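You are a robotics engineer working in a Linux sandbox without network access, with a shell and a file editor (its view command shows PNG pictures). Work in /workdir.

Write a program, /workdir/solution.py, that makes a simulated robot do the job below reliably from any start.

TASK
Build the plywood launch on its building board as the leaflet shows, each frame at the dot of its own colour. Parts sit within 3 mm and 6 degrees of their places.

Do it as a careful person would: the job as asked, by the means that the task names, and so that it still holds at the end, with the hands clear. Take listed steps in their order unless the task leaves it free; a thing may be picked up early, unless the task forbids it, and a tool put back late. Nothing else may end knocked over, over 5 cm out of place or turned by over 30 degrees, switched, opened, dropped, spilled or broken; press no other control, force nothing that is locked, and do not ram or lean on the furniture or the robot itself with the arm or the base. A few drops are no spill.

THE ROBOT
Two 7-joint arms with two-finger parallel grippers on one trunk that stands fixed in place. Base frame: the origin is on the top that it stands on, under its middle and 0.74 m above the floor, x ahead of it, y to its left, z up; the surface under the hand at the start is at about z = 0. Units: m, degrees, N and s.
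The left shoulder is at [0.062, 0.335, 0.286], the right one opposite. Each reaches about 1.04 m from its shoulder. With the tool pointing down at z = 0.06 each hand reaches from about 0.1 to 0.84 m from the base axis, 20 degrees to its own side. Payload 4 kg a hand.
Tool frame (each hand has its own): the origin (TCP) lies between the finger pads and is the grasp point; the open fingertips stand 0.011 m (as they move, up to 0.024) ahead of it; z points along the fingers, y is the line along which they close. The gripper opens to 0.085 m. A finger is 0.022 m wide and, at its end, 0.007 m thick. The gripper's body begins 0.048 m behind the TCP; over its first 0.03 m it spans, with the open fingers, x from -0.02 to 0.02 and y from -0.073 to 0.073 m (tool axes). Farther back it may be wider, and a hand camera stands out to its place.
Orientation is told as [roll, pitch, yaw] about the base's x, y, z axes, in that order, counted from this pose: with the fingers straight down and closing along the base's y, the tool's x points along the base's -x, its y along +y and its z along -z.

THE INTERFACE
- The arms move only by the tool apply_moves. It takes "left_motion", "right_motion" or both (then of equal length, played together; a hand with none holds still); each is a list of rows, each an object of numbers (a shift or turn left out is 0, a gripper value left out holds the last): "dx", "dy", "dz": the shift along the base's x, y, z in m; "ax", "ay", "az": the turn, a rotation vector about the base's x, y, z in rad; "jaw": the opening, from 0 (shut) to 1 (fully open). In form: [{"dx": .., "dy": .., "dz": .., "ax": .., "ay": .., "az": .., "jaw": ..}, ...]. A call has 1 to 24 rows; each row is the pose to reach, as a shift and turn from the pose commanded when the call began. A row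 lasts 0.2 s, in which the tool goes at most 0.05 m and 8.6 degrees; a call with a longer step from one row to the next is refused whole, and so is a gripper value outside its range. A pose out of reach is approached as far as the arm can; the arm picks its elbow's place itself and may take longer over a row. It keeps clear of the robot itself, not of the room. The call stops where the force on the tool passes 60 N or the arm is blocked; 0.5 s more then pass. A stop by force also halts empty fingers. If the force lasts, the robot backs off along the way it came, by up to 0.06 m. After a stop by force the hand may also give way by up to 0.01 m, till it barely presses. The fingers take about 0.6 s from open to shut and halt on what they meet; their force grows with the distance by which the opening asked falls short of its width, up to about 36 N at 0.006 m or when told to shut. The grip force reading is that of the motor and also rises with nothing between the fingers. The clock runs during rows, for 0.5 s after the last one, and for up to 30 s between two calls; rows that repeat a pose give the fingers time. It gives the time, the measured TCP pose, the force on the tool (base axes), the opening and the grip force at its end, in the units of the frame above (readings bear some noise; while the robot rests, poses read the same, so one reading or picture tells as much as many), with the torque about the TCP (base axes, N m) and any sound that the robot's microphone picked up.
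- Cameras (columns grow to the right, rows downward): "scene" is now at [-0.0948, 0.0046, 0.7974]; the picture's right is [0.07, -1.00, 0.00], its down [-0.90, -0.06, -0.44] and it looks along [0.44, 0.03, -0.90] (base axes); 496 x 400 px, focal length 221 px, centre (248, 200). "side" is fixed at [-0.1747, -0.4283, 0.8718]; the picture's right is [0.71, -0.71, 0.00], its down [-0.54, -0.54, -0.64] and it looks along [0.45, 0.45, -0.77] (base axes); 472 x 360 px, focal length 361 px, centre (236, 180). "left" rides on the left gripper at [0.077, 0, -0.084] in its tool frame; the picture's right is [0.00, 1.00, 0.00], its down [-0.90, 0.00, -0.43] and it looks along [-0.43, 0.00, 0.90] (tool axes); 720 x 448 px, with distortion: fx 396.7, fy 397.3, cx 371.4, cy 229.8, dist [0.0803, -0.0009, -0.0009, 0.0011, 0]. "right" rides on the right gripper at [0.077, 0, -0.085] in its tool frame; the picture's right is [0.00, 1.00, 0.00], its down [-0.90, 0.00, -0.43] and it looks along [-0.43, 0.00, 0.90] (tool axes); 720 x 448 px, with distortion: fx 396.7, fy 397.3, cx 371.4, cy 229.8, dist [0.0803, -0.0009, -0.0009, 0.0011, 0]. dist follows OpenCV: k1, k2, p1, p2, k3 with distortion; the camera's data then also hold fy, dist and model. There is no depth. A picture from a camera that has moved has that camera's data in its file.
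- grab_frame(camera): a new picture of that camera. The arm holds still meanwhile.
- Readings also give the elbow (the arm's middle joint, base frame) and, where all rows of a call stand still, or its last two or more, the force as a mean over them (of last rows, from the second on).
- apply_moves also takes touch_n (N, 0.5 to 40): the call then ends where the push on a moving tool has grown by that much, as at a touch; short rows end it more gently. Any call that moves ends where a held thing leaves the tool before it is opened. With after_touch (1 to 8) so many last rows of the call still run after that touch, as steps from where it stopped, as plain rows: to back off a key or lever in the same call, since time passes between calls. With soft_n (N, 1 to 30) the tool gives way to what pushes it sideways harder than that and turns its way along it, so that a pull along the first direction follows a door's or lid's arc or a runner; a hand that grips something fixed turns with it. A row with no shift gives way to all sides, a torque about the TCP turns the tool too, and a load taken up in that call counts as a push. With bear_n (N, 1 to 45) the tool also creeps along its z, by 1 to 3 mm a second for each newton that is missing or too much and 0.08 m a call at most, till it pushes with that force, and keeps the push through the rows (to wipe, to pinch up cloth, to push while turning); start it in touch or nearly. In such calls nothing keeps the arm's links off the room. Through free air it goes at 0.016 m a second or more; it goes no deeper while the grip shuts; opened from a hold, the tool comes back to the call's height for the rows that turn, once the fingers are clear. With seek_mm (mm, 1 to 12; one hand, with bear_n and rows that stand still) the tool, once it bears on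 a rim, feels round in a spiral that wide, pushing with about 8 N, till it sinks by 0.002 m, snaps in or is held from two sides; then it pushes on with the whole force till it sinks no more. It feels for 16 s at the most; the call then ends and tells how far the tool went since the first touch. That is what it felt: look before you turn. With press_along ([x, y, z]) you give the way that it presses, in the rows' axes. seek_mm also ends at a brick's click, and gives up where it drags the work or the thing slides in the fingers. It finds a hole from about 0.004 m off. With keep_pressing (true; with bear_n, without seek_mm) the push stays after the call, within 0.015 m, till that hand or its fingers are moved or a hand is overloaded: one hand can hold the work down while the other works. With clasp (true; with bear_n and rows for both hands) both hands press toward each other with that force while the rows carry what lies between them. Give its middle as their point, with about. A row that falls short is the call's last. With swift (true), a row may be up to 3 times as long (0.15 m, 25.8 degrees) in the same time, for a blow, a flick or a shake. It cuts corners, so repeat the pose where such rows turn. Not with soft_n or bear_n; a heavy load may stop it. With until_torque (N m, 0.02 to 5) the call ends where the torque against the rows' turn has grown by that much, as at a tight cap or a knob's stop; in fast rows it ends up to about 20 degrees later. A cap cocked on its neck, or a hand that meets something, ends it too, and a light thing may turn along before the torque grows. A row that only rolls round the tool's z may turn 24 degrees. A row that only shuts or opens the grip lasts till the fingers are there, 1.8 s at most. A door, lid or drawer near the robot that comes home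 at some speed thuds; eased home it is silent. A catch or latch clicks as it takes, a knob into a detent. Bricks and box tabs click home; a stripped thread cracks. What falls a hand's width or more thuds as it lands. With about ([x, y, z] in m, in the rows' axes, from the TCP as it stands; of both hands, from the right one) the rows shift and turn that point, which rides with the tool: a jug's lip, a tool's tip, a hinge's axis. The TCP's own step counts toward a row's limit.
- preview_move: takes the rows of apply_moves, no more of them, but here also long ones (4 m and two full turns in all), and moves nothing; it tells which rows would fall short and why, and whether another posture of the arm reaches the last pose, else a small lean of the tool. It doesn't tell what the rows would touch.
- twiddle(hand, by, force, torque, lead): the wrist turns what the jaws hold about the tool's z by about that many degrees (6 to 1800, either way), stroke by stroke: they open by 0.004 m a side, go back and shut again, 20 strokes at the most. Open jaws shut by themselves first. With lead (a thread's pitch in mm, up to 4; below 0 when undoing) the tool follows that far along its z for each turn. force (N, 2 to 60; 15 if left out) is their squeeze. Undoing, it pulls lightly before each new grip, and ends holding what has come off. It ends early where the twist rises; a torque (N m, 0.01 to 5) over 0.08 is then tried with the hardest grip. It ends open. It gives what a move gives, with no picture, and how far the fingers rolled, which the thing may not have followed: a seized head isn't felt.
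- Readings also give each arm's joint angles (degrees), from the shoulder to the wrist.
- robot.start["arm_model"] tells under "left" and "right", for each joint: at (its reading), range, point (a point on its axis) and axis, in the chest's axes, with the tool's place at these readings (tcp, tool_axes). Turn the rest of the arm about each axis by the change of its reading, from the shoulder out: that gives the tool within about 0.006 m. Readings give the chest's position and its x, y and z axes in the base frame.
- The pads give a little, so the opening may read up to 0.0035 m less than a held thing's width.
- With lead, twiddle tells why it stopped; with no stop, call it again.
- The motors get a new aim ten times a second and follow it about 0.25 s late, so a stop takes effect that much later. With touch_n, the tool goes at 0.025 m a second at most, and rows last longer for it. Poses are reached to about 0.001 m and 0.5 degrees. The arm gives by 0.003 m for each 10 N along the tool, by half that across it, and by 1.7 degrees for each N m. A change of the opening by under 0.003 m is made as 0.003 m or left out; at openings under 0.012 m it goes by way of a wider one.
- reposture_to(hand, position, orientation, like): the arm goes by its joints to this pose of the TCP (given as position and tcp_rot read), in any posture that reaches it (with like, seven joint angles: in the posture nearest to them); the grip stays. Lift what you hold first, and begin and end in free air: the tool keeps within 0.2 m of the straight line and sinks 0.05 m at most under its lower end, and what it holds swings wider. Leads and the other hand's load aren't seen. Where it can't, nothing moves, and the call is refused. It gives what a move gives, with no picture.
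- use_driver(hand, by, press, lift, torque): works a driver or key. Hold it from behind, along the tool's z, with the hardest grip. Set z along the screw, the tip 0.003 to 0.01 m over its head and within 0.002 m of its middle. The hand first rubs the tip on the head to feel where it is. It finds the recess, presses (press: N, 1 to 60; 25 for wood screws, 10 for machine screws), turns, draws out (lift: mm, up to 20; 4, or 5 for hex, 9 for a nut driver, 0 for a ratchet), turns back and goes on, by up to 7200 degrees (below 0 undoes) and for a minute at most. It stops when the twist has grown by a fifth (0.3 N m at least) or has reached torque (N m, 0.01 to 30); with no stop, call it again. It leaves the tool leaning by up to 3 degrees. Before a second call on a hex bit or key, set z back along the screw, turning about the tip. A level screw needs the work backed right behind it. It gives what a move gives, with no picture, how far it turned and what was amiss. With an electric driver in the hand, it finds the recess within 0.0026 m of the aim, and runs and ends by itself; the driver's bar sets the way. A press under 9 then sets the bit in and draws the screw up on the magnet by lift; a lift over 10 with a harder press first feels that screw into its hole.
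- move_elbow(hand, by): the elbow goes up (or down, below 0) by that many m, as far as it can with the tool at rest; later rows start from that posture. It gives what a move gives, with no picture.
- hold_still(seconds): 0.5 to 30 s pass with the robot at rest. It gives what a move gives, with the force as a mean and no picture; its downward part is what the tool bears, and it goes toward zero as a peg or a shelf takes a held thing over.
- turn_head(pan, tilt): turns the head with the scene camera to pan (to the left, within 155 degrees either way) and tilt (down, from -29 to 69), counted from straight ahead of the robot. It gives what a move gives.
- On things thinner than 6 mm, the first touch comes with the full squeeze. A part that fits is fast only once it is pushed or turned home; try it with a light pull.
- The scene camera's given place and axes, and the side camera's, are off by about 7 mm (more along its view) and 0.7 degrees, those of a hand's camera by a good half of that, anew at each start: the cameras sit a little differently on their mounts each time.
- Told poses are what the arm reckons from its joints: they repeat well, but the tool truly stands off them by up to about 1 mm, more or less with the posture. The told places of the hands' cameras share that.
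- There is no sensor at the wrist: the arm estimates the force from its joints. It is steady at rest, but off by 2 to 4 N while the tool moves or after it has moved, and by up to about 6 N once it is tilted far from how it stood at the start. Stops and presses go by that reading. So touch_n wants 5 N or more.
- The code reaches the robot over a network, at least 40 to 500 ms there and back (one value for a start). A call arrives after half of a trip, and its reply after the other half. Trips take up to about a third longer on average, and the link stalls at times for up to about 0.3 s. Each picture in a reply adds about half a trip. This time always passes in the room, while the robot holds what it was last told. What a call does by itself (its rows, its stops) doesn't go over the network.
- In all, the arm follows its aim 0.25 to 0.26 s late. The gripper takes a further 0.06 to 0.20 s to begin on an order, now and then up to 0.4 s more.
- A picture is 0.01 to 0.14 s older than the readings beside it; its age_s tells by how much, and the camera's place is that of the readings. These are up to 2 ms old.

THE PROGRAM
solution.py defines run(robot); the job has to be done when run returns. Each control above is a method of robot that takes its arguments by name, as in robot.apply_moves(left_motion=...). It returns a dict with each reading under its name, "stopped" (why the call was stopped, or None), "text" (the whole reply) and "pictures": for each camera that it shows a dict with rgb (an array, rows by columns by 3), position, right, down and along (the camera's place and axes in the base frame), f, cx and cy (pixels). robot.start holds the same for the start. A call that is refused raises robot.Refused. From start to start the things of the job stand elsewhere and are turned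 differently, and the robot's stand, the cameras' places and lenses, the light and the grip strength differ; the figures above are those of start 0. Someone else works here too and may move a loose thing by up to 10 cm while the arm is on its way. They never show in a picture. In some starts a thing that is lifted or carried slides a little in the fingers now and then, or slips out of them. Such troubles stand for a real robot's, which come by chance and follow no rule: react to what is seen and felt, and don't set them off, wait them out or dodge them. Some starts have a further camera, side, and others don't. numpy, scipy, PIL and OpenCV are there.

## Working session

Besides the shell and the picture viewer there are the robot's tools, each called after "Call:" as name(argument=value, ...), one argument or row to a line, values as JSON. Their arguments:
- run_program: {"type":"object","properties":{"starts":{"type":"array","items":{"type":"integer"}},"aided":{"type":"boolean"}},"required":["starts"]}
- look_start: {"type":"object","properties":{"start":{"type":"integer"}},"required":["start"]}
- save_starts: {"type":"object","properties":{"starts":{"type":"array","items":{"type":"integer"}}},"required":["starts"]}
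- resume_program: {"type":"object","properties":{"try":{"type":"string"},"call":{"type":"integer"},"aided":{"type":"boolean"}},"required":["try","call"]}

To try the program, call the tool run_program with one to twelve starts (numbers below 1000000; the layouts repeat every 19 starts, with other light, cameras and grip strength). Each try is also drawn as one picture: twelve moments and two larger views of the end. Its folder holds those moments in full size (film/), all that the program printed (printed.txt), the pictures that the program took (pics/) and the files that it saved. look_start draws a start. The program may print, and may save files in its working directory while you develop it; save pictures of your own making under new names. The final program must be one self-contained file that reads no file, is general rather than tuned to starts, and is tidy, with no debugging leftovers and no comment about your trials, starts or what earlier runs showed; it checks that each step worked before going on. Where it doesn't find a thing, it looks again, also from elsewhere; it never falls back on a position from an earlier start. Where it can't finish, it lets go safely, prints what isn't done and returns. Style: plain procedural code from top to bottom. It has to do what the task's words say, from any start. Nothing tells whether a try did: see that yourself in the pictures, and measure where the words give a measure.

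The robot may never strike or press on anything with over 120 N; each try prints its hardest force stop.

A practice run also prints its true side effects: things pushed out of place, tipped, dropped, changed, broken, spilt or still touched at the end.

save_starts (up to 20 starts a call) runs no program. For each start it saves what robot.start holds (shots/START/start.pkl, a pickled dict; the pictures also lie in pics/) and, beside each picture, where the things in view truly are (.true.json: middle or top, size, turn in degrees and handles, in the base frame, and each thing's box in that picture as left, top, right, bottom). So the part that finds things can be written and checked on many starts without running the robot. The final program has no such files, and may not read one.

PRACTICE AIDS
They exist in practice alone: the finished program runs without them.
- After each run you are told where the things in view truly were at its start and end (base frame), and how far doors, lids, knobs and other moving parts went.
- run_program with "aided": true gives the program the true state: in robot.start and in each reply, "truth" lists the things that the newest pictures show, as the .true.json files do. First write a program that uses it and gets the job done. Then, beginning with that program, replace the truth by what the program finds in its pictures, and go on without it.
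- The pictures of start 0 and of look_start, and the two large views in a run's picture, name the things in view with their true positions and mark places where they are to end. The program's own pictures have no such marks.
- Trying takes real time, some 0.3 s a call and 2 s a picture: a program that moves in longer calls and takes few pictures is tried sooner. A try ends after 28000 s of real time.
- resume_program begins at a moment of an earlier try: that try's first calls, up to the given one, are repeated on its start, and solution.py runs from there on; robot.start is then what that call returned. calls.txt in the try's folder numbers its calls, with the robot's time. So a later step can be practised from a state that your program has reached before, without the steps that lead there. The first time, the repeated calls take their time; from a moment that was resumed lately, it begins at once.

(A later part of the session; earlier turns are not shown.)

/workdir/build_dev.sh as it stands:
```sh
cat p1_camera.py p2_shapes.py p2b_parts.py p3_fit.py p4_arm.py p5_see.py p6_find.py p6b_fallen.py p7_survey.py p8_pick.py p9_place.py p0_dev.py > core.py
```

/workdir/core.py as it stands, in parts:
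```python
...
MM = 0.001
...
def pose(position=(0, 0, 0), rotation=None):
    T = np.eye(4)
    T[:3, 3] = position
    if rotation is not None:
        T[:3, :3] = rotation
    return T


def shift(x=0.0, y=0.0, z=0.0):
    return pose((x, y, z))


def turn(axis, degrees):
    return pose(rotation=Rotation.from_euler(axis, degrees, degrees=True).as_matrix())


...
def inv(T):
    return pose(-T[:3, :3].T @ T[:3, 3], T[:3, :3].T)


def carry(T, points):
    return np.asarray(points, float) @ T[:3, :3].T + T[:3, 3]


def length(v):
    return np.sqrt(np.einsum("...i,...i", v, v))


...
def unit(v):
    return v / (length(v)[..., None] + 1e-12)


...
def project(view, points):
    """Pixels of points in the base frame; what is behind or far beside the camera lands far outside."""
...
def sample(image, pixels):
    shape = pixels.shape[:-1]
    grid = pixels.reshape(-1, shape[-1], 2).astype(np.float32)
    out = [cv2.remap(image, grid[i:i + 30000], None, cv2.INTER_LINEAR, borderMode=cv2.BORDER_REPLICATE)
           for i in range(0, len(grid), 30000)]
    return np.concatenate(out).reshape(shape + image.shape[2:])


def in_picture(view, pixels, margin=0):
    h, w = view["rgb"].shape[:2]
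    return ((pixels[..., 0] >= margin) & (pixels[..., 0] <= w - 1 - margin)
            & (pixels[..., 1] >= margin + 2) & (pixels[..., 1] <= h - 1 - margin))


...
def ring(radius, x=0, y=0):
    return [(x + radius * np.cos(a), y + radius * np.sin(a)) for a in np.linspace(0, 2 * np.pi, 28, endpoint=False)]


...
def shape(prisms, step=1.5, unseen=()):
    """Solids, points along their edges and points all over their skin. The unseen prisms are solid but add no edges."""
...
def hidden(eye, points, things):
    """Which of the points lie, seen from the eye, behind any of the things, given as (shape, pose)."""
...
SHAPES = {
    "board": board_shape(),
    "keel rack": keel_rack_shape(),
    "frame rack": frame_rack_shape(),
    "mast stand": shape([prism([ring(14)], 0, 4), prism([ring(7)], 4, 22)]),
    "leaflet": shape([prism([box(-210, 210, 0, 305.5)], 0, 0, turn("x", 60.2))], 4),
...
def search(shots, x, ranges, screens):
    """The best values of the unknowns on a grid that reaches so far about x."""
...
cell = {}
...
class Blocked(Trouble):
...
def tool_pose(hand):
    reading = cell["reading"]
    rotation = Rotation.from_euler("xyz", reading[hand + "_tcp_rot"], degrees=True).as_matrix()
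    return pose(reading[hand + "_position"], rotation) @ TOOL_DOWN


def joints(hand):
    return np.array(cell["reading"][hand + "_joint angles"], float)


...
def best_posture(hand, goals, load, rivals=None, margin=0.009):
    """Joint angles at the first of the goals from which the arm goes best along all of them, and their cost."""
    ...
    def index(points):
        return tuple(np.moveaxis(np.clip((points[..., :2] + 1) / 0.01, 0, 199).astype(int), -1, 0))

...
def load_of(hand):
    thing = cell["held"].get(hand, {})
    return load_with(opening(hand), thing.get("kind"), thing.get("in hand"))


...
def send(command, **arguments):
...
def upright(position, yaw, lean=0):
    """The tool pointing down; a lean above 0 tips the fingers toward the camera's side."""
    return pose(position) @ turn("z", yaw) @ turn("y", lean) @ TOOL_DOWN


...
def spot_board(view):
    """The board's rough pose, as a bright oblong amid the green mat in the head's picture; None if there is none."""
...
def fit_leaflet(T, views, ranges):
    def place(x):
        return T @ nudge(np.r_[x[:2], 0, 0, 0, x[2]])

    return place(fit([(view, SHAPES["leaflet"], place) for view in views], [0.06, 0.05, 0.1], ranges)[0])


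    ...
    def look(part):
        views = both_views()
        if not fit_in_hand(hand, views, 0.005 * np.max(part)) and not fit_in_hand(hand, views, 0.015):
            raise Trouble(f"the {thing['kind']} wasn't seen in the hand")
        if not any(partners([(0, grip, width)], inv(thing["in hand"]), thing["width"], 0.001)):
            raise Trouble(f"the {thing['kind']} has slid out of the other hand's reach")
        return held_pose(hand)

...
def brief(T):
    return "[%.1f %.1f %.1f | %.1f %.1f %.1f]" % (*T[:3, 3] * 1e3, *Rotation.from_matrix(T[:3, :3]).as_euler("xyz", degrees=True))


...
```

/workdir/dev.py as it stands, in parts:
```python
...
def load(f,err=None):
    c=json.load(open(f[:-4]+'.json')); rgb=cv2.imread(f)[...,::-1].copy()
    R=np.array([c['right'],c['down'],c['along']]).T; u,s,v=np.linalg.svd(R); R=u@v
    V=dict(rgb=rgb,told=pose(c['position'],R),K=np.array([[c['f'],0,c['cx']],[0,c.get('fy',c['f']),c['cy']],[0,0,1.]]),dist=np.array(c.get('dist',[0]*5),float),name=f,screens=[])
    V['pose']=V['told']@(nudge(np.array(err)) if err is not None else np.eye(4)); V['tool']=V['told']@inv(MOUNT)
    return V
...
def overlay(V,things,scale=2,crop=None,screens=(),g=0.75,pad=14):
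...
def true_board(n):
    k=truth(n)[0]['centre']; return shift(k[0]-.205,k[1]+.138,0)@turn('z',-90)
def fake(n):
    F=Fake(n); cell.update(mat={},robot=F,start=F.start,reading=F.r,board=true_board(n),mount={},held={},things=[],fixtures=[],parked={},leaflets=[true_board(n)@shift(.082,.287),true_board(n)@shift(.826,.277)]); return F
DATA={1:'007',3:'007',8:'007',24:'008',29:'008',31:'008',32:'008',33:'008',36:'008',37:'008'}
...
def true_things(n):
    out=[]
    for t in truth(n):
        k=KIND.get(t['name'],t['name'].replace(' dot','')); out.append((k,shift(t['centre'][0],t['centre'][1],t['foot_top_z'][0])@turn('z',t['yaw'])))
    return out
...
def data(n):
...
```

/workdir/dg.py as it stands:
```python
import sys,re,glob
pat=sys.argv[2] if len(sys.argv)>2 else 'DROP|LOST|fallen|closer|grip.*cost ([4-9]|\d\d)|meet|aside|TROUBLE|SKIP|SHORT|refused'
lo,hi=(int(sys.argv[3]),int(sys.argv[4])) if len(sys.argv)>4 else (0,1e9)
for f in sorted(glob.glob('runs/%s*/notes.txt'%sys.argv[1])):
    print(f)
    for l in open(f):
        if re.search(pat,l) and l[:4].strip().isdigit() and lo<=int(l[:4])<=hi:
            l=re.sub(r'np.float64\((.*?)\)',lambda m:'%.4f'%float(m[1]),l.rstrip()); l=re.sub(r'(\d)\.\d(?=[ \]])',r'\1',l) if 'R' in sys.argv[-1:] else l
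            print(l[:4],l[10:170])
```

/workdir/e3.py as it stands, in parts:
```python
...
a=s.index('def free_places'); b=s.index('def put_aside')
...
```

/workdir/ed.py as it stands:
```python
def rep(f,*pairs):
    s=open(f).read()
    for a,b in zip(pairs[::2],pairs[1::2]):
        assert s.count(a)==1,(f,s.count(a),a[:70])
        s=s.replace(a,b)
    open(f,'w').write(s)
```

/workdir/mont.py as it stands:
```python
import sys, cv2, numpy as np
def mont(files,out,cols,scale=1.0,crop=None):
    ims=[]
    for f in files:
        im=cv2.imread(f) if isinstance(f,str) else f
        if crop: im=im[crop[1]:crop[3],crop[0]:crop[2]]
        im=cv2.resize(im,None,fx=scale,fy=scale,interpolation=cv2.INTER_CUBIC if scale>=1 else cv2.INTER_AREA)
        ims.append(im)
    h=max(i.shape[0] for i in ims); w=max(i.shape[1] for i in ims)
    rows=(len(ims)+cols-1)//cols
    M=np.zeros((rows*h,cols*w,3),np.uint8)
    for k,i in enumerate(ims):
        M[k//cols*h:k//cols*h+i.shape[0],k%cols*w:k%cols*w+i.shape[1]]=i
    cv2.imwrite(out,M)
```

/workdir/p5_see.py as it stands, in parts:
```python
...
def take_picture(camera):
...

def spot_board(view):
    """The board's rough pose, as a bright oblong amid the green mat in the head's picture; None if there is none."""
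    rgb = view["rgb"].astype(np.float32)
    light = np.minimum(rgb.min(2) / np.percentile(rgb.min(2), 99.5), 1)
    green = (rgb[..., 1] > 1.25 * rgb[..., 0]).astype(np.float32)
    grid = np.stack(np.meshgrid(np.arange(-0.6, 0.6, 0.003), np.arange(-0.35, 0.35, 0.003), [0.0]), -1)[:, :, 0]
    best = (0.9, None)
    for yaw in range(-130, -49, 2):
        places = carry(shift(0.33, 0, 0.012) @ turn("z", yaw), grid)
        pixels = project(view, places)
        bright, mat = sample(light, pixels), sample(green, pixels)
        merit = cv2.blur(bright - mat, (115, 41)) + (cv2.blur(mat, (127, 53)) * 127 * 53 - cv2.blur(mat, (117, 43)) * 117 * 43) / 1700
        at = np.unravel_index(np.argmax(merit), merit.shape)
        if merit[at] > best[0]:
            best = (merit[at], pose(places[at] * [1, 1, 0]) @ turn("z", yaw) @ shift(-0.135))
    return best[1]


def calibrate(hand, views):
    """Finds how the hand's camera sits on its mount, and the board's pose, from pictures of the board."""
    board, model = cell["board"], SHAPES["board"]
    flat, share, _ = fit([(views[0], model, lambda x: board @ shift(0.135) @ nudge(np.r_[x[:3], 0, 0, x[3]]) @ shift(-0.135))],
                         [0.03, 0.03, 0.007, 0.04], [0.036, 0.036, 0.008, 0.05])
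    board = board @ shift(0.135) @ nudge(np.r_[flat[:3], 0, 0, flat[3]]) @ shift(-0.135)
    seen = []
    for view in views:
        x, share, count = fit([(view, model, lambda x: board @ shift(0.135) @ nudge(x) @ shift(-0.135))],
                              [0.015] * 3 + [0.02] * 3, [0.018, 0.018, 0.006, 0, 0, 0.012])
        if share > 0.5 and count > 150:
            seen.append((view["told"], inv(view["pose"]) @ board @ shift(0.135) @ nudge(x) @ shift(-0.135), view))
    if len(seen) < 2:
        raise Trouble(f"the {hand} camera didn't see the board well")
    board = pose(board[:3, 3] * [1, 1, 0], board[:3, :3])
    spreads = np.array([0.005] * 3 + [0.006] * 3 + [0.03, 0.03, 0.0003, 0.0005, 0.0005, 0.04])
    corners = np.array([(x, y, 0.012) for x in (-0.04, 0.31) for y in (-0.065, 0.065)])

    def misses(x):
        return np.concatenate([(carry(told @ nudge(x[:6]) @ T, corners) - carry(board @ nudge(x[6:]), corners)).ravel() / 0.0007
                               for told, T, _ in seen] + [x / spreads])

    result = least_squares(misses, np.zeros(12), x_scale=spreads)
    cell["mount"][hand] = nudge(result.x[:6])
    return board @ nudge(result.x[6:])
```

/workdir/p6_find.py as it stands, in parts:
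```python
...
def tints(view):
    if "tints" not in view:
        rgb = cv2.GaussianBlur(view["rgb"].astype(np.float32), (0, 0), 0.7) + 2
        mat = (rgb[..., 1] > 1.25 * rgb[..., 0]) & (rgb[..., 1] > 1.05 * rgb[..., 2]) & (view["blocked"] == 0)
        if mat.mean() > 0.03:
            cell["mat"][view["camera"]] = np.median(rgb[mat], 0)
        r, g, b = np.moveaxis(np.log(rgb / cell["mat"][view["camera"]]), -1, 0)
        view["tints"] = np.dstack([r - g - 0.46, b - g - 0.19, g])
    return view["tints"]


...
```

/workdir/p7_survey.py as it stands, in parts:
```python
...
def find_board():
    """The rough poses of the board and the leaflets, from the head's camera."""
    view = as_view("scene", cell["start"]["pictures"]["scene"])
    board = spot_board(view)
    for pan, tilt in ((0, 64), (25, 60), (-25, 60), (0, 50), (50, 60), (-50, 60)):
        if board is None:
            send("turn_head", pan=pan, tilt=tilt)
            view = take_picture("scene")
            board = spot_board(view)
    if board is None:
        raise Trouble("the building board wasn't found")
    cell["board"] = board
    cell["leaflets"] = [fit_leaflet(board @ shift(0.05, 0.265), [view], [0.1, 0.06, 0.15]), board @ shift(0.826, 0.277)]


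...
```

```bash
cd /workdir && sed -i "s/else 'DROP/else r'DROP/" dg.py; python3 dg.py 018_start57 'spot|close .*frame|done .*frame' 0 320; ls runs/018_start57/pics | head -20 | tr '\n' ' '; cat runs/018_start58/notes.txt | cut -c1-200; cat runs/018_start58/calls.txt | cut -c1-200
```

```text
runs/018_start57/notes.txt
  26 spot keel 0.3 [137.5 204.2 4.4 | -0.1 0.2 0.2]
  26 spot stringer 0.37 [134.4 159.1 6.8 | 0.2 -0.2 -179.8]
  26 spot stringer 0.33 [63.2 236.3 0.2 | -0.2 -1.5 178.5]
  26 spot red frame 0.47 [-199.6 -6.2 4.3 | -0.0 0.0 -179.3]
  26 spot orange frame 0.35 [-95.0 123.7 4.5 | -0.1 0.0 179.9]
  26 spot yellow frame 0.49 [-148.0 123.5 4.3 | 0.1 0.1 -179.9]
  26 spot green frame 0.26 [-199.5 123.7 4.2 | -0.0 0.4 -179.8]
  26 spot blue frame 0.2 [-94.6 -4.2 3.8 | -0.0 0.0 179.8]
  26 spot purple frame 0.38 [-148.6 -4.6 4.1 | -0.1 -0.1 -178.2]
  26 spot aft deck 0.69 [445.6 46.6 0.3 | 0.0 -0.1 -6.6]
  26 spot fore deck 0.65 [427.0 306.3 -1.6 | 0.5 -0.1 -45.0]
  26 spot roof 0.75 [430.4 -186.8 0.2 | -0.0 0.1 93.3]
  26 spot wheelhouse 0.64 [359.8 -72.4 0.4 | 0.1 -0.2 -99.4]
  26 spot saddle 0.88 [-245.0 211.8 0.1 | -0.1 0.0 -131.2]
  26 spot saddle 0.8 [-120.6 216.4 -0.4 | -0.0 0.0 101.6]
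  26 spot funnel 0.52 [-40.8 -151.7 -0.1 | 0.0 -0.0 90.1]
  26 spot bollard 0.56 [292.9 -130.3 0.4 | -0.0 -0.0 90.1]
  26 spot bollard 0.52 [225.5 86.2 0.8 | -0.0 0.0 90.1]
  26 spot mast 0.5 [-15.6 188.6 4.2 | 0.1 -0.0 90.1]
 126 close red frame 0.65 [-0.0 0.1 0.1 | 0.0 0.1 -0.7] true-est [0.9 -0.2 -0.5 | 0.1]
 128 close red frame 0.82 [0.3 -0.1 -0.1 | 0.0 -0.3 0.3] true-est [0.8 -0.5 -0.4 | -0.2]
 156  done red frame [-0.3 -0.1 0.0 | 0.0 -0.4 -179.8] 0.84 true-est [0.1 -0.9 -0.0 | -0.1]
 161 close orange frame 0.91 [0.2 -0.1 -0.1 | -0.0 -0.1 0.3] true-est [1.0 -0.6 -0.5 | -0.0]
 163 close orange frame 0.83 [0.0 -0.0 -0.1 | -0.1 -0.0 -0.0] true-est [0.9 -0.6 -0.3 | -0.0]
 197 close orange frame 0.91 [0.4 0.2 -0.0 | -0.0 -0.1 0.2] true-est [0.8 0.0 0.0 | -0.1]
 199 close orange frame 0.93 [-0.4 -0.3 0.1 | 0.0 0.0 -0.0] true-est [0.5 0.4 -0.1 | -0.1]
 228  done orange frame [-0.5 0.6 -0.1 | 0.2 0.1 -0.3] 0.86 true-est [-0.5 -0.1 0.1 | 0.3]
 233 close yellow frame 0.88 [0.2 0.1 -0.1 | -0.0 -0.1 0.1] true-est [1.3 -0.6 -0.3 | -0.1]
 235 close yellow frame 0.87 [-0.2 -0.1 -0.1 | -0.0 0.0 -0.0] true-est [1.3 -0.4 -0.1 | -0.0]
 268  done yellow frame [-0.9 0.2 -0.2 | -0.0 -0.4 179.9] 0.84 true-est [-0.0 -0.6 0.2 | 0.2]
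 272 close green frame 0.71 [0.1 0.3 -0.1 | -0.0 -0.2 -0.1] true-est [-128.7 -105.1 -0.2 | 0.0]
 274 close green frame 0.65 [0.2 -0.2 -0.0 | -0.0 -0.1 0.1] true-est [-129.0 -105.3 -0.2 | -0.1]
 302  done green frame [-0.8 0.4 -0.0 | -0.1 -0.4 179.9] 0.6 true-est [-5.1 243.6 -7.9 | 0.2]
 308 close blue frame 0.68 [-0.3 0.2 -0.0 | -0.0 -0.0 0.3] true-est [4.3 -245.0 8.2 | 0.0]
 310 close blue frame 0.77 [0.1 -0.1 0.2 | 0.0 0.0 -0.2] true-est [4.2 -245.1 8.0 | 0.2]
000_left.json 000_left.png 000_right.json 000_right.png 000_scene.json 000_scene.png 000_side.json 000_side.png 006_left.json 006_left.png 009_left.json 009_left.png 012_left.json 012_left.png 015_left.json 015_left.png 017_left.json 017_left.png 024_right.json 024_right.png    2    9 TROUBLE the left arm has no posture for the place
   3   11 TROUBLE the left arm has no posture for the place
   3   11 None
1 8.1 s reposture_to
2 9.1 s apply_moves
3 10.7 s apply_moves
```

```bash
cd /workdir && python3 -W ignore - <<'EOF'
from dev import *
F=fake(1); V=load('runs/018_start58/pics/000_scene.png'); V['rgb']=np.ascontiguousarray(V['rgb'])
b=spot_board(V); print(brief(b), brief(true_board(1)))
L=fit_leaflet(b@shift(.05,.265),[V],[.1,.06,.15]); print(brief(inv(b)@L))
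cell['board']=b; cell['leaflets']=[L,b@shift(.826,.277)]
g=upright((0.33,b[1,3]+.28,.3),180); print(best_posture('left',[g],load_of('left')), joints('right'), tool_pose('right')[:3,3])
im=overlay(V,[(SHAPES['board'],b),(SHAPES['leaflet'],L)],2); cv2.imwrite('view/a.png',im)
EOF
```

```text
[640.4 -385.6 0.0 | 0.0 0.0 -96.0] [290.0 255.0 0.0 | 0.0 0.0 -90.0]
[97.3 242.6 0.0 | 0.0 0.0 -3.6]
(None, inf) [-12.4  32.7 -48.5  85.1  25.   73.4 141.3] [ 0.5084 -0.1916  0.2461]
```

View /workdir/view/a.png

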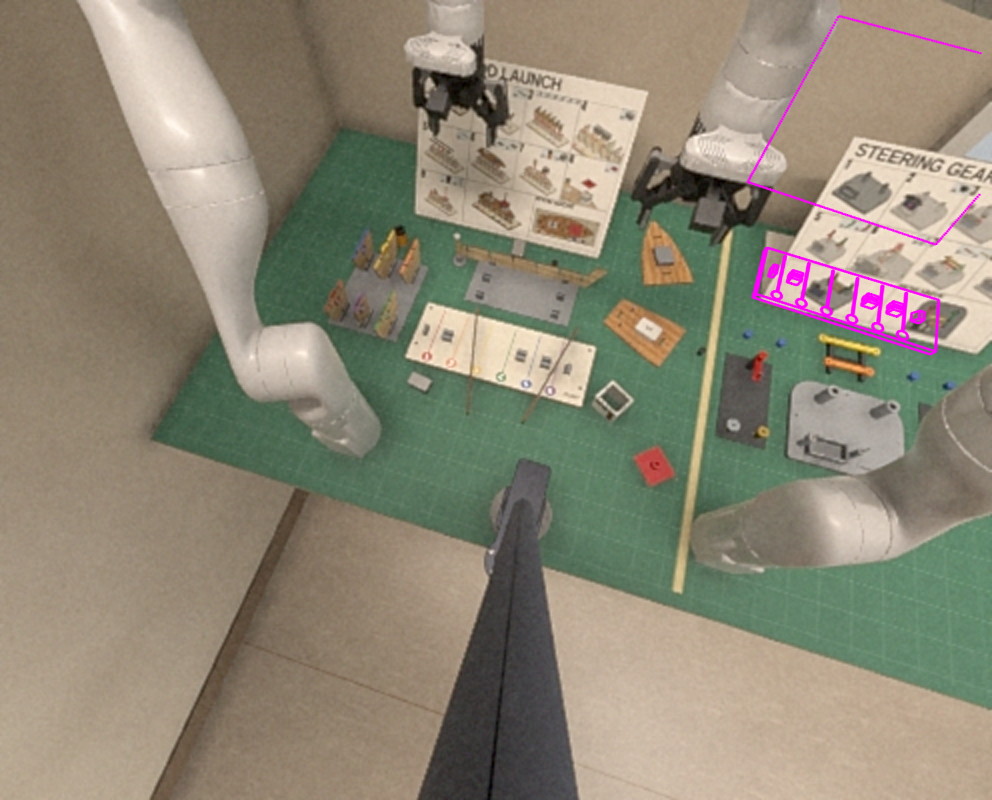

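```bash
cd /workdir && cat > t12.py <<'EOF'
from dev import *
import re,sys
fs={}
for f in glob.glob('runs/*/pics/000_scene.png')+glob.glob('shots/*/pics/000_scene.png'):
    fs[int(re.search(r'(?:start|shots/)(\d+)',f)[1])]=f
def merits(view,B):
    rgb = view["rgb"].astype(np.float32)
    light = np.minimum(rgb.min(2) / np.percentile(rgb.min(2), 99.5), 1)
    green = GREEN(rgb)
    grid = np.stack(np.meshgrid(np.arange(-0.6, 0.6, 0.003), np.arange(-0.35, 0.35, 0.003), [0.0]), -1)[:, :, 0]
    t=f=-9; c=carry(B,(.135,0,.012))
    for yaw in range(-130, -49, 4):
        places = carry(shift(0.33, 0, 0.012) @ turn("z", yaw), grid)
        pixels = project(view, places)
        bright, mat = sample(light, pixels), sample(green, pixels)
        merit = MERIT(bright,mat)
        d=length(places-c); t=max(t,merit[d<.04].max()); f=max(f,merit[d>.1].max())
    return t,f
GREEN=lambda rgb:(rgb[..., 1] > 1.25 * rgb[..., 0]).astype(np.float32)
MERIT=lambda bright,mat: cv2.blur(bright - mat, (115, 41)) + (cv2.blur(mat, (127, 53)) * 127 * 53 - cv2.blur(mat, (117, 43)) * 117 * 43) / 1700
Vs={n:load(f) for n,f in sorted(fs.items())}
def ev():
    r=np.array([merits(V,true_board(n)) for n,V in Vs.items()]); o=np.argsort(r[:,0]-r[:,1])[:5]
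    print([(list(Vs)[k],*r[k].round(2).tolist()) for k in o],'min true %.2f max false %.2f'%(r[:,0].min(),r[:,1].max()))
print(len(Vs)); out=[]
for n,V in Vs.items():
    px=project(V,carry(true_board(n),[(x,y,0) for x in np.arange(-.3,.5,.02) for y in (-.12,-.09,.085)])); c=np.median(sample(V['rgb'].astype(np.float32),px[None])[0],0); out.append((round(float(c[1]/c[0]),2),round(float(c[1]/c[2]),2),n))
print(sorted(out)[:6],sorted(out)[-3:]); ev()
GREEN=lambda rgb:np.clip((rgb[..., 1]/(rgb[..., 0]+1)-1.08)/.2,0,1); ev()
def MERIT(bright,mat):
    sides=[cv2.warpAffine(cv2.blur(mat,s),np.float32([[1,0,a],[0,1,b]]),mat.shape[::-1]) for s,a,b in (((115,5),0,25),((115,5),0,-25),((5,41),62,0),((5,41),-62,0))]
    return cv2.blur(bright - mat, (115, 41)) + np.mean(np.sqrt(np.maximum(sides,0)),0)
ev()
EOF
python3 -W ignore t12.py
```

```text
38
[(1.37, 1.35, 58), (1.41, 1.32, 47), (1.42, 1.17, 32), (1.42, 1.32, 12), (1.46, 1.28, 1), (1.47, 1.23, 33)] [(1.7, 1.26, 16), (1.71, 1.15, 45), (1.75, 1.25, 18)]
[(58, 1.3600000143051147, 1.3700000047683716), (59, 1.6100000143051147, 1.5299999713897705), (37, 1.3300000429153442, 1.1699999570846558), (0, 1.5499999523162842, 1.3700000047683716), (60, 1.3600000143051147, 1.159999966621399)] min true 1.33 max false 1.53
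[(58, 1.409999966621399, 1.3700000047683716), (59, 1.659999966621399, 1.559999942779541), (37, 1.3700000047683716, 1.190000057220459), (0, 1.600000023841858, 1.3899999856948853), (32, 1.649999976158142, 1.3899999856948853)] min true 1.37 max false 1.56
[(37, 1.5800000429153442, 1.1799999475479126), (58, 1.7100000381469727, 1.2899999618530273), (15, 1.7300000190734863, 1.2999999523162842), (60, 1.690000057220459, 1.2200000286102295), (16, 1.7300000190734863, 1.2599999904632568)] min true 1.58 max false 1.35
```

```bash
cd /workdir && python3 - <<'EOF'
from ed import rep
s=open('p5_see.py').read(); a=s.index('def spot_board'); b=s.index('def calibrate')
s=s[:a]+'''def spot_board(view):
    """How well the head's picture shows a bright oblong of the board's size with green mat on all sides, and its rough pose."""
    rgb = view["rgb"].astype(np.float32)
    light = np.minimum(rgb.min(2) / np.percentile(rgb.min(2), 99.5), 1)
    green = np.clip((rgb[..., 1] / (rgb[..., 0] + 1) - 1.08) / 0.2, 0, 1)
    grid = np.stack(np.meshgrid(np.arange(-0.6, 0.6, 0.003), np.arange(-0.35, 0.35, 0.003), [0.0]), -1)[:, :, 0]
    best = (-1, None)
    for yaw in range(-130, -49, 2):
        places = carry(shift(0.33, 0, 0.012) @ turn("z", yaw), grid)
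        pixels = project(view, places)
        bright, mat = sample(light, pixels), sample(green, pixels)
        sides = [np.roll(cv2.blur(mat, size), sign * far, axis) for size, far, axis in (((115, 5), 25, 0), ((5, 41), 62, 1)) for sign in (1, -1)]
        merit = cv2.blur(bright - mat, (115, 41)) + np.sqrt(np.maximum(sides, 0)).mean(0)
        at = np.unravel_index(np.argmax(merit), merit.shape)
        if merit[at] > best[0]:
            best = (merit[at], pose(places[at] * [1, 1, 0]) @ turn("z", yaw) @ shift(-0.135))
    return best


'''+s[b:]
open('p5_see.py','w').write(s)
rep('p7_survey.py','''    board = spot_board(view)
    for pan, tilt in ((0, 64), (25, 60), (-25, 60), (0, 50), (50, 60), (-50, 60)):
        if board is None:
            send("turn_head", pan=pan, tilt=tilt)
            view = take_picture("scene")
            board = spot_board(view)
    if board is None:
''','''    looks = [(*spot_board(view), view)]
    for pan, down in ((0, 64), (25, 60), (-25, 60), (0, 50), (50, 60), (-50, 60)):
        if looks[-1][0] < 1.47:
            send("turn_head", pan=pan, tilt=down)
            view = take_picture("scene")
            looks.append((*spot_board(view), view))
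    merit, board, view = max(looks, key=lambda look: look[0])
    if merit < 1.1:
''')
rep('p6_find.py','(rgb[..., 1] > 1.25 * rgb[..., 0]) & (rgb[..., 1] > 1.05 * rgb[..., 2])','(rgb[..., 1] > 1.2 * rgb[..., 0]) & (rgb[..., 1] > 1.03 * rgb[..., 2])')
EOF
sh build_dev.sh; cat > t13.py <<'EOF'
from dev import *
import collections
D=collections.defaultdict(list)
for n in DATA:
    log=data(n); cell['mat']={}
    th=[(SHAPES[k],T) for k,T in true_things(n) if k in SHAPES]
    for k,T in true_things(n):
        if 'frame' not in k: continue
        for V in log:
            for sx in (1,-1):
                P=carry(T,np.array([(sx*2.1,y,z) for y,z in ring(7.3,0,43)])*MM); eye=V['pose'][:3,3]; px=project(V,P)
                face=sx*T[:3,0]@unit(eye-P[0])
                ok=in_picture(V,px,3)&~hidden(eye,P,th+V['screens'])
                if face>.25 and ok.sum()>10 and length(eye-P[0])<.55: D[k].append([*np.median(sample(tints(V),px[None,ok])[0],0),face])
for k,v in D.items(): v=np.array(v); print(k,len(v),np.percentile(v[:,:2],[0,10,50,90,100],axis=0).T.round(2).tolist())
EOF
python3 -W ignore t13.py
```

```text
orange frame 20 [[0.38, 0.41, 0.48, 0.53, 0.54], [-0.96, -0.81, -0.65, -0.54, -0.47]]
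yellow frame 10 [[0.15, 0.16, 0.18, 0.2, 0.21], [-1.42, -1.34, -1.22, -1.05, -0.96]]
green frame 22 [[-0.85, -0.79, -0.44, -0.24, -0.17], [-0.63, -0.6, -0.49, -0.43, -0.28]]
blue frame 10 [[-0.52, -0.42, -0.36, -0.28, -0.23], [0.49, 0.49, 0.58, 0.63, 0.63]]
red frame 2 [[0.82, 0.86, 1.02, 1.18, 1.22], [-0.16, -0.16, -0.16, -0.15, -0.15]]
purple frame 4 [[0.4, 0.43, 0.5, 0.53, 0.53], [0.54, 0.56, 0.63, 0.69, 0.72]]
```

```bash
cd /workdir && python3 dg.py 018_start59 'DROP|fallen|closer|grip.*cost ([4-9]|\d\d)|meet|aside|TROUBLE|SKIP|SHORT|refused' 0 1400 | cut -c1-150
```

```text
runs/018_start59/notes.txt
  36 aside stringer [-330.0 -90.0 0.0 | 0.0 0.0 -90.0]
 175 DROP yellow frame 0.96 [102.4 -1.8 90.5 | 10.1 6.0 -152.2]
 177 TROUBLE the yellow frame slipped out of the fingers
 191 fallen yellow frame False 0.79 [102.8 -1.0 41.0 | 13.6 28.0 179.2]
 205 closer yellow frame True 0.36 ('[111.7 22.0 6.0 | -135.7 90.0 47.6]', 'true-est [-13.2 24.0 23.0 | -71.1]')
 229 fallen yellow frame False 0.63 [103.4 0.9 40.4 | 13.5 27.9 179.0]
 242 closer yellow frame True 0.0 ('[91.4 -16.9 9.1 | 8.7 -89.9 -56.9]', 'true-est [25.6 3.5 19.9 | 47.3]')
 266 fallen yellow frame False 0.58 [103.7 0.3 39.3 | 13.8 28.3 179.5]
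 279 closer yellow frame False 0.0 ('[111.0 -3.9 3.2 | -7.1 -69.9 -13.6]', 'true-est [12.6 23.2 25.8 | 12.7]')
 279 TROUBLE the yellow frame wasn't found
 303 fallen yellow frame False 0.54 [103.6 1.0 39.9 | 12.4 28.0 178.5]
 316 closer yellow frame True 0.0 ('[43.3 21.0 8.8 | 25.5 90.0 11.6]', 'true-est [-12.5 -44.5 20.2 | 62.5]')
 340 fallen yellow frame False 0.61 [103.6 0.2 39.0 | -13.8 -28.3 -0.7]
 353 closer yellow frame False 0.0 ('[104.9 2.4 13.3 | -14.0 -67.2 6.6]', 'true-est [6.4 17.1 15.6 | -7.5]')
 353 TROUBLE the yellow frame wasn't found
 377 fallen yellow frame False 0.32 [105.7 -0.1 31.7 | 11.8 28.6 178.9]
 402 fallen yellow frame False 0.61 [103.4 -0.9 39.9 | -13.5 -28.1 -0.7]
 415 closer yellow frame False 0.0 ('[101.3 -1.0 9.6 | -19.0 -59.0 9.1]', 'true-est [9.7 13.5 19.4 | -10.0]')
 415 TROUBLE the yellow frame wasn't found
 439 fallen yellow frame False 0.38 [104.7 4.3 35.6 | 8.3 27.7 178.9]
 452 closer yellow frame True 0.0 ('[90.9 -17.6 10.6 | 134.2 -90.0 176.7]', 'true-est [26.3 3.1 18.4 | -19.0]')
 476 fallen yellow frame False 0.55 [103.6 0.3 39.4 | -12.7 -28.2 -0.9]
 489 closer yellow frame True 0.0 ('[91.0 -16.9 9.2 | 120.0 -90.0 -168.4]', 'true-est [25.6 3.2 19.8 | 2.5]')
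 489 TROUBLE the yellow frame wasn't found
 489 SKIP yellow frame
 609 DROP saddle 0.17 [-4.4 -149.0 76.0 | -12.9 -4.7 -156.6]
 611 TROUBLE the saddle slipped out of the fingers
 627 fallen saddle True 0.81 [-14.9 -125.5 0.4 | -0.0 0.0 156.6]
 643 closer saddle True 0.61 ('[-14.1 -124.4 -1.3 | -0.0 -0.1 -23.6]', 'true-est [-0.2 -0.2 1.2 | 0.7]')
 662 SHORT 12.3 mm 0.8 deg t: 1845.5
 662 TROUBLE the right hand didn't get there (out of reach)
 663 aside saddle [90.0 -120.0 -0.0 | 0.0 0.0 0.0]
 664 SHORT 12.7 mm 0.6 deg t: 1851.1
 664 TROUBLE the right hand didn't get there (out of reach)
 664 aside saddle [90.0 -120.0 -0.0 | 0.0 0.0 0.0]
 686 fallen saddle True 0.69 [86.3 -120.8 0.3 | 0.0 0.0 -179.3]
 697 closer saddle True 0.89 ('[86.7 -121.0 0.2 | 0.1 -0.0 0.5]', 'true-est [1.6 -0.5 -0.2 | 0.6]')
 718 SHORT 11.4 mm 1.1 deg t: 1994.0
 718 TROUBLE the left hand didn't get there (out of reach)
 721 aside saddle [90.0 -120.0 -0.0 | 0.0 0.0 180.0]
 722 SHORT 11.5 mm 1.4 deg t: 2009.0
 722 TROUBLE the left hand didn't get there (out of reach)
 722 SKIP saddle
 722 aside saddle [90.0 -120.0 -0.0 | 0.0 0.0 180.0]
 743 fallen saddle True 0.71 [91.9 -120.8 0.1 | -0.0 -0.0 1.0]
 757 closer saddle True 0.8 ('[92.4 -120.9 0.3 | 0.0 -0.0 0.7]', 'true-est [1.6 -0.7 -0.4 | 0.5]')
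 770 DROP saddle 0.93 [110.5 12.9 104.7 | 3.3 -2.6 -170.9]
 772 TROUBLE the saddle slipped out of the fingers
 786 fallen saddle True 0.52 [185.4 95.1 26.9 | -179.9 -0.1 24.5]
 801 closer saddle False 0.65 ('[186.4 96.2 25.0 | -170.1 -5.3 24.2]', 'true-est [2.8 -0.2 -25.0 | -0.1]')
 801 grip saddle right cost 12.4 [13.6 -0.0 -18.1 | 180.0 -15.0 -0.0] (0.0236, 0.0396)
 811 meet 1.2 [0.0 0.0 38.8 | 0.0 0.0 180.0] 0.0238 [352.5 48.8 249.0 | -26.2 -68.6 12.8] [-48.  53.  -7. 137. -59.  85.  -3.] [ 13.  30.   0. 111. -7
 890 TROUBLE the stringer doesn't seem to sit in its place
 905 fallen stringer False 0.42 [104.9 -13.9 63.6 | 64.1 3.1 0.0]
 917 closer stringer False 0.39 ('[96.0 -36.0 36.3 | 88.8 17.8 -179.8]', 'true-est [14.7 -4.9 21.7 | 0.0]')
 942 fallen stringer False 0.53 [99.8 -27.0 61.8 | -32.1 1.9 0.1]
 953 closer stringer False 0.4 ('[105.7 -35.8 37.0 | 88.1 17.3 179.9]', 'true-est [14.6 4.8 21.0 | 0.3]')
 978 fallen stringer True 0.0 [157.0 -2.1 8.0 | -90.0 -0.0 -11.0]
 978 TROUBLE the stringer wasn't found
1003 fallen stringer True 0.41 [100.1 -35.7 71.2 | 90.0 -0.1 -179.5]
1014 closer stringer False 0.38 ('[101.6 -19.6 39.2 | -94.4 9.3 180.0]', 'true-est [-1.6 0.8 18.8 | 0.2]')
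1039 fallen stringer False 0.0 [157.1 12.0 33.1 | 84.2 -15.1 -5.6]
1039 TROUBLE the stringer wasn't found
1064 fallen stringer True 0.39 [99.9 -15.9 70.3 | 90.0 0.2 0.6]
1075 closer stringer False 0.41 ('[106.3 -35.7 35.8 | 88.7 18.4 179.9]', 'true-est [14.5 5.4 22.2 | 0.3]')
1100 fallen stringer True 0.0 [156.2 -1.3 7.2 | -90.0 -0.0 -10.7]
1100 TROUBLE the stringer wasn't found
1125 fallen stringer False 0.5 [100.0 -21.7 65.3 | 139.9 2.4 0.2]
1137 closer stringer False 0.41 ('[92.8 -35.1 31.6 | 86.6 18.3 179.6]', 'true-est [13.8 -8.1 26.4 | 0.6]')
1162 fallen stringer False 0.0 [164.3 19.1 9.8 | 68.3 -4.9 -7.2]
1162 TROUBLE the stringer wasn't found
1162 SKIP stringer
1172 DROP stringer 0.00 [322.1 302.8 65.8 | 0.2 0.2 -97.5]
1174 TROUBLE the stringer slipped out of the fingers
1186 fallen stringer True 0.95 [282.4 315.4 1.7 | 90.1 -0.0 78.6]
1197 closer stringer True 0.65 ('[282.8 315.4 1.5 | -90.0 -0.0 -101.5]', 'true-est [-1.1 -7.2 -1.5 | 0.6]')
1197 grip stringer right cost 16.5 [87.2 -22.8 10.0 | -90.0 0.0 180.0] (0.0100, 0.0260)
1207 TROUBLE the fingers missed the stringer
1219 fallen stringer True 0.84 [280.3 315.5 1.7 | 90.0 -0.1 78.8]
1230 closer stringer True 0.64 ('[280.6 315.8 1.5 | 90.0 0.2 78.9]', 'true-est [-1.6 -7.4 -1.4 | 0.3]')
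1230 grip stringer left cost 16.2 [-87.2 21.1 10.0 | -90.0 0.0 0.0] (0.0100, 0.0260)
1241 meet 0.2 [0.0 0.0 31.0 | 0.0 0.0 0.0] 0.004 [45.8 176.1 111.1 | 49.5 -2.1 68.6] [  -1.   34.   -0.  116.  -46.   57. -121.] [  36.   18.   16.  1
1299 TROUBLE the aft deck slipped out of the fingers
1300 SHORT 155.5 mm 174.7 deg t: 3919.0
1300 TROUBLE the right hand didn't get there (stopped (right hand): the held thing left the tool; the commanded pose is now the measured one)
1312 fallen aft deck True 0.87 [414.3 106.6 -0.7 | 0.0 0.0 6.7]
1324 closer aft deck True 0.8 ('[414.6 106.6 -0.4 | 0.2 0.1 6.8]', 'true-est [-0.0 -0.9 0.5 | 0.4]')
1334 DROP aft deck 0.00 [415.2 106.9 60.0 | -0.1 -0.3 6.9]
1336 TROUBLE the aft deck slipped out of the fingers
1349 fallen aft deck True 0.86 [414.5 107.3 -0.9 | 0.0 0.0 6.7]
1361 closer aft deck True 0.76 ('[414.8 107.2 -0.4 | 0.1 0.1 6.7]', 'true-est [0.4 -0.7 0.5 | 0.4]')
```

```bash
cd /workdir && ls -la && wc -l p*.py && cat build_dev.sh mk.py ed.py
```

```text
total 540
drwxr-xr-x  9 agent agent   4096 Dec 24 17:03 .
drwxr-xr-x 22 root  root    4096 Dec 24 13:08 ..
-rw-r--r--  1 agent agent    840 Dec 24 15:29 acc.py
-rw-r--r--  1 agent agent   2598 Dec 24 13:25 ba.py
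-rw-r--r--  1 agent agent    154 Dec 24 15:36 build_dev.sh
drwxr-xr-x  2 agent agent   4096 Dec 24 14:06 cache
-rw-r--r--  1 agent agent 110103 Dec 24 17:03 core.py
-rw-r--r--  1 agent agent  10675 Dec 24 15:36 dev.py
-rw-r--r--  1 agent agent    589 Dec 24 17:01 dg.py
-rw-r--r--  1 agent agent   1348 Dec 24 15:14 dig.py
-rw-r--r--  1 agent agent  11714 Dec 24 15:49 e1.py
-rw-r--r--  1 agent agent  10696 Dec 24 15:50 e2.py
-rw-r--r--  1 agent agent   3463 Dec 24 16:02 e3.py
-rw-r--r--  1 agent agent    185 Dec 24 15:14 ed.py
-rw-r--r--  1 agent agent   2011 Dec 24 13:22 ex.py
-rw-r--r--  1 agent agent   3435 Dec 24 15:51 kin.py
-rw-r--r--  1 agent agent   2719 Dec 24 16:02 kin2.py
-rw-r--r--  1 agent agent   1612 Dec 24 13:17 lib0.py
-rw-r--r--  1 agent agent   1087 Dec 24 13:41 m_survey.py
-rw-r--r--  1 agent agent    601 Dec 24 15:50 mk.py
-rw-r--r--  1 agent agent    619 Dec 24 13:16 mont.py
drwxr-xr-x  2 agent agent   4096 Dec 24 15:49 old
-rw-r--r--  1 agent agent   6055 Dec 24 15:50 p0_dev.py
-rw-r--r--  1 agent agent   3492 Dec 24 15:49 p1_camera.py
-rw-r--r--  1 agent agent   6719 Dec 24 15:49 p2_shapes.py
-rw-r--r--  1 agent agent  10084 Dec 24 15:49 p2b_parts.py
-rw-r--r--  1 agent agent   5296 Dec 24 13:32 p3_fit.py
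-rw-r--r--  1 agent agent  18729 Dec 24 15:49 p4_arm.py
-rw-r--r--  1 agent agent   4997 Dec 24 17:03 p5_see.py
-rw-r--r--  1 agent agent   7518 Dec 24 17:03 p6_find.py
-rw-r--r--  1 agent agent   8292 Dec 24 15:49 p6b_fallen.py
-rw-r--r--  1 agent agent   8969 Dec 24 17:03 p7_survey.py
-rw-r--r--  1 agent agent  20739 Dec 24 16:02 p8_pick.py
-rw-r--r--  1 agent agent   9213 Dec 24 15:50 p9_place.py
drwxr-xr-x  2 agent agent   4096 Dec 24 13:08 pics
drwxr-xr-x 41 agent agent   4096 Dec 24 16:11 runs
drwxr-xr-x 21 agent agent   4096 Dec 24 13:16 shots
-rw-r--r--  1 agent agent 109929 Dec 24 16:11 solution.py
drwxr-xr-x  3 agent agent   4096 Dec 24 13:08 start0
-rw-r--r--  1 agent agent   1253 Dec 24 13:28 t1.py
-rw-r--r--  1 agent agent   1327 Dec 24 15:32 t10.py
-rw-r--r--  1 agent agent    844 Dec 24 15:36 t11.py
-rw-r--r--  1 agent agent   2006 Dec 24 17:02 t12.py
-rw-r--r--  1 agent agent    792 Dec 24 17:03 t13.py
-rw-r--r--  1 agent agent    843 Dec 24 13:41 t2.py
-rw-r--r--  1 agent agent   1851 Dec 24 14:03 t3.py
-rw-r--r--  1 agent agent   2559 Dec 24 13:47 t4.py
-rw-r--r--  1 agent agent    888 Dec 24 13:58 t5.py
-rw-r--r--  1 agent agent    727 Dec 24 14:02 t6.py
-rw-r--r--  1 agent agent   1089 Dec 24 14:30 t7.py
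-rw-r--r--  1 agent agent    918 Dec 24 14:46 t8.py
-rw-r--r--  1 agent agent   1252 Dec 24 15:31 t9.py
-rw-r--r--  1 agent agent    837 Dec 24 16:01 top.py
drwxr-xr-x  2 agent agent   4096 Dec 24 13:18 view
   136 p0_dev.py
   117 p1_camera.py
   143 p2_shapes.py
   173 p2b_parts.py
    92 p3_fit.py
   410 p4_arm.py
    91 p5_see.py
   132 p6_find.py
   143 p6b_fallen.py
   188 p7_survey.py
   391 p8_pick.py
   190 p9_place.py
  2206 total
cat p1_camera.py p2_shapes.py p2b_parts.py p3_fit.py p4_arm.py p5_see.py p6_find.py p6b_fallen.py p7_survey.py p8_pick.py p9_place.py p0_dev.py > core.py
"""mk.py [until=K] [from=RUN:K]  -> solution.py (dev build); prints the call to resume from"""
import sys,os,base64,pickle,glob
os.system('sh build_dev.sh'); s=open('core.py').read()
o=dict(a.split('=') for a in sys.argv[1:])
if 'until' in o: s+='\nDEV["until"]=%s\n'%o['until']
for k in ('drop','seed','tries'):
    if k in o: s+='\nDEV[%r]=%s\n'%(k,o[k])
if 'from' in o:
    r,k=o['from'].split(':'); d=glob.glob('runs/%s*'%r)[0]; b=open(f'{d}/state_{k}.pkl','rb').read()
    s+='\nDEV["state"]=%r\n'%base64.b64encode(b).decode(); print(d,'call',pickle.loads(b)[0])
open('solution.py','w').write(s)
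def rep(f,*pairs):
    s=open(f).read()
    for a,b in zip(pairs[::2],pairs[1::2]):
        assert s.count(a)==1,(f,s.count(a),a[:70])
        s=s.replace(a,b)
    open(f,'w').write(s)
```

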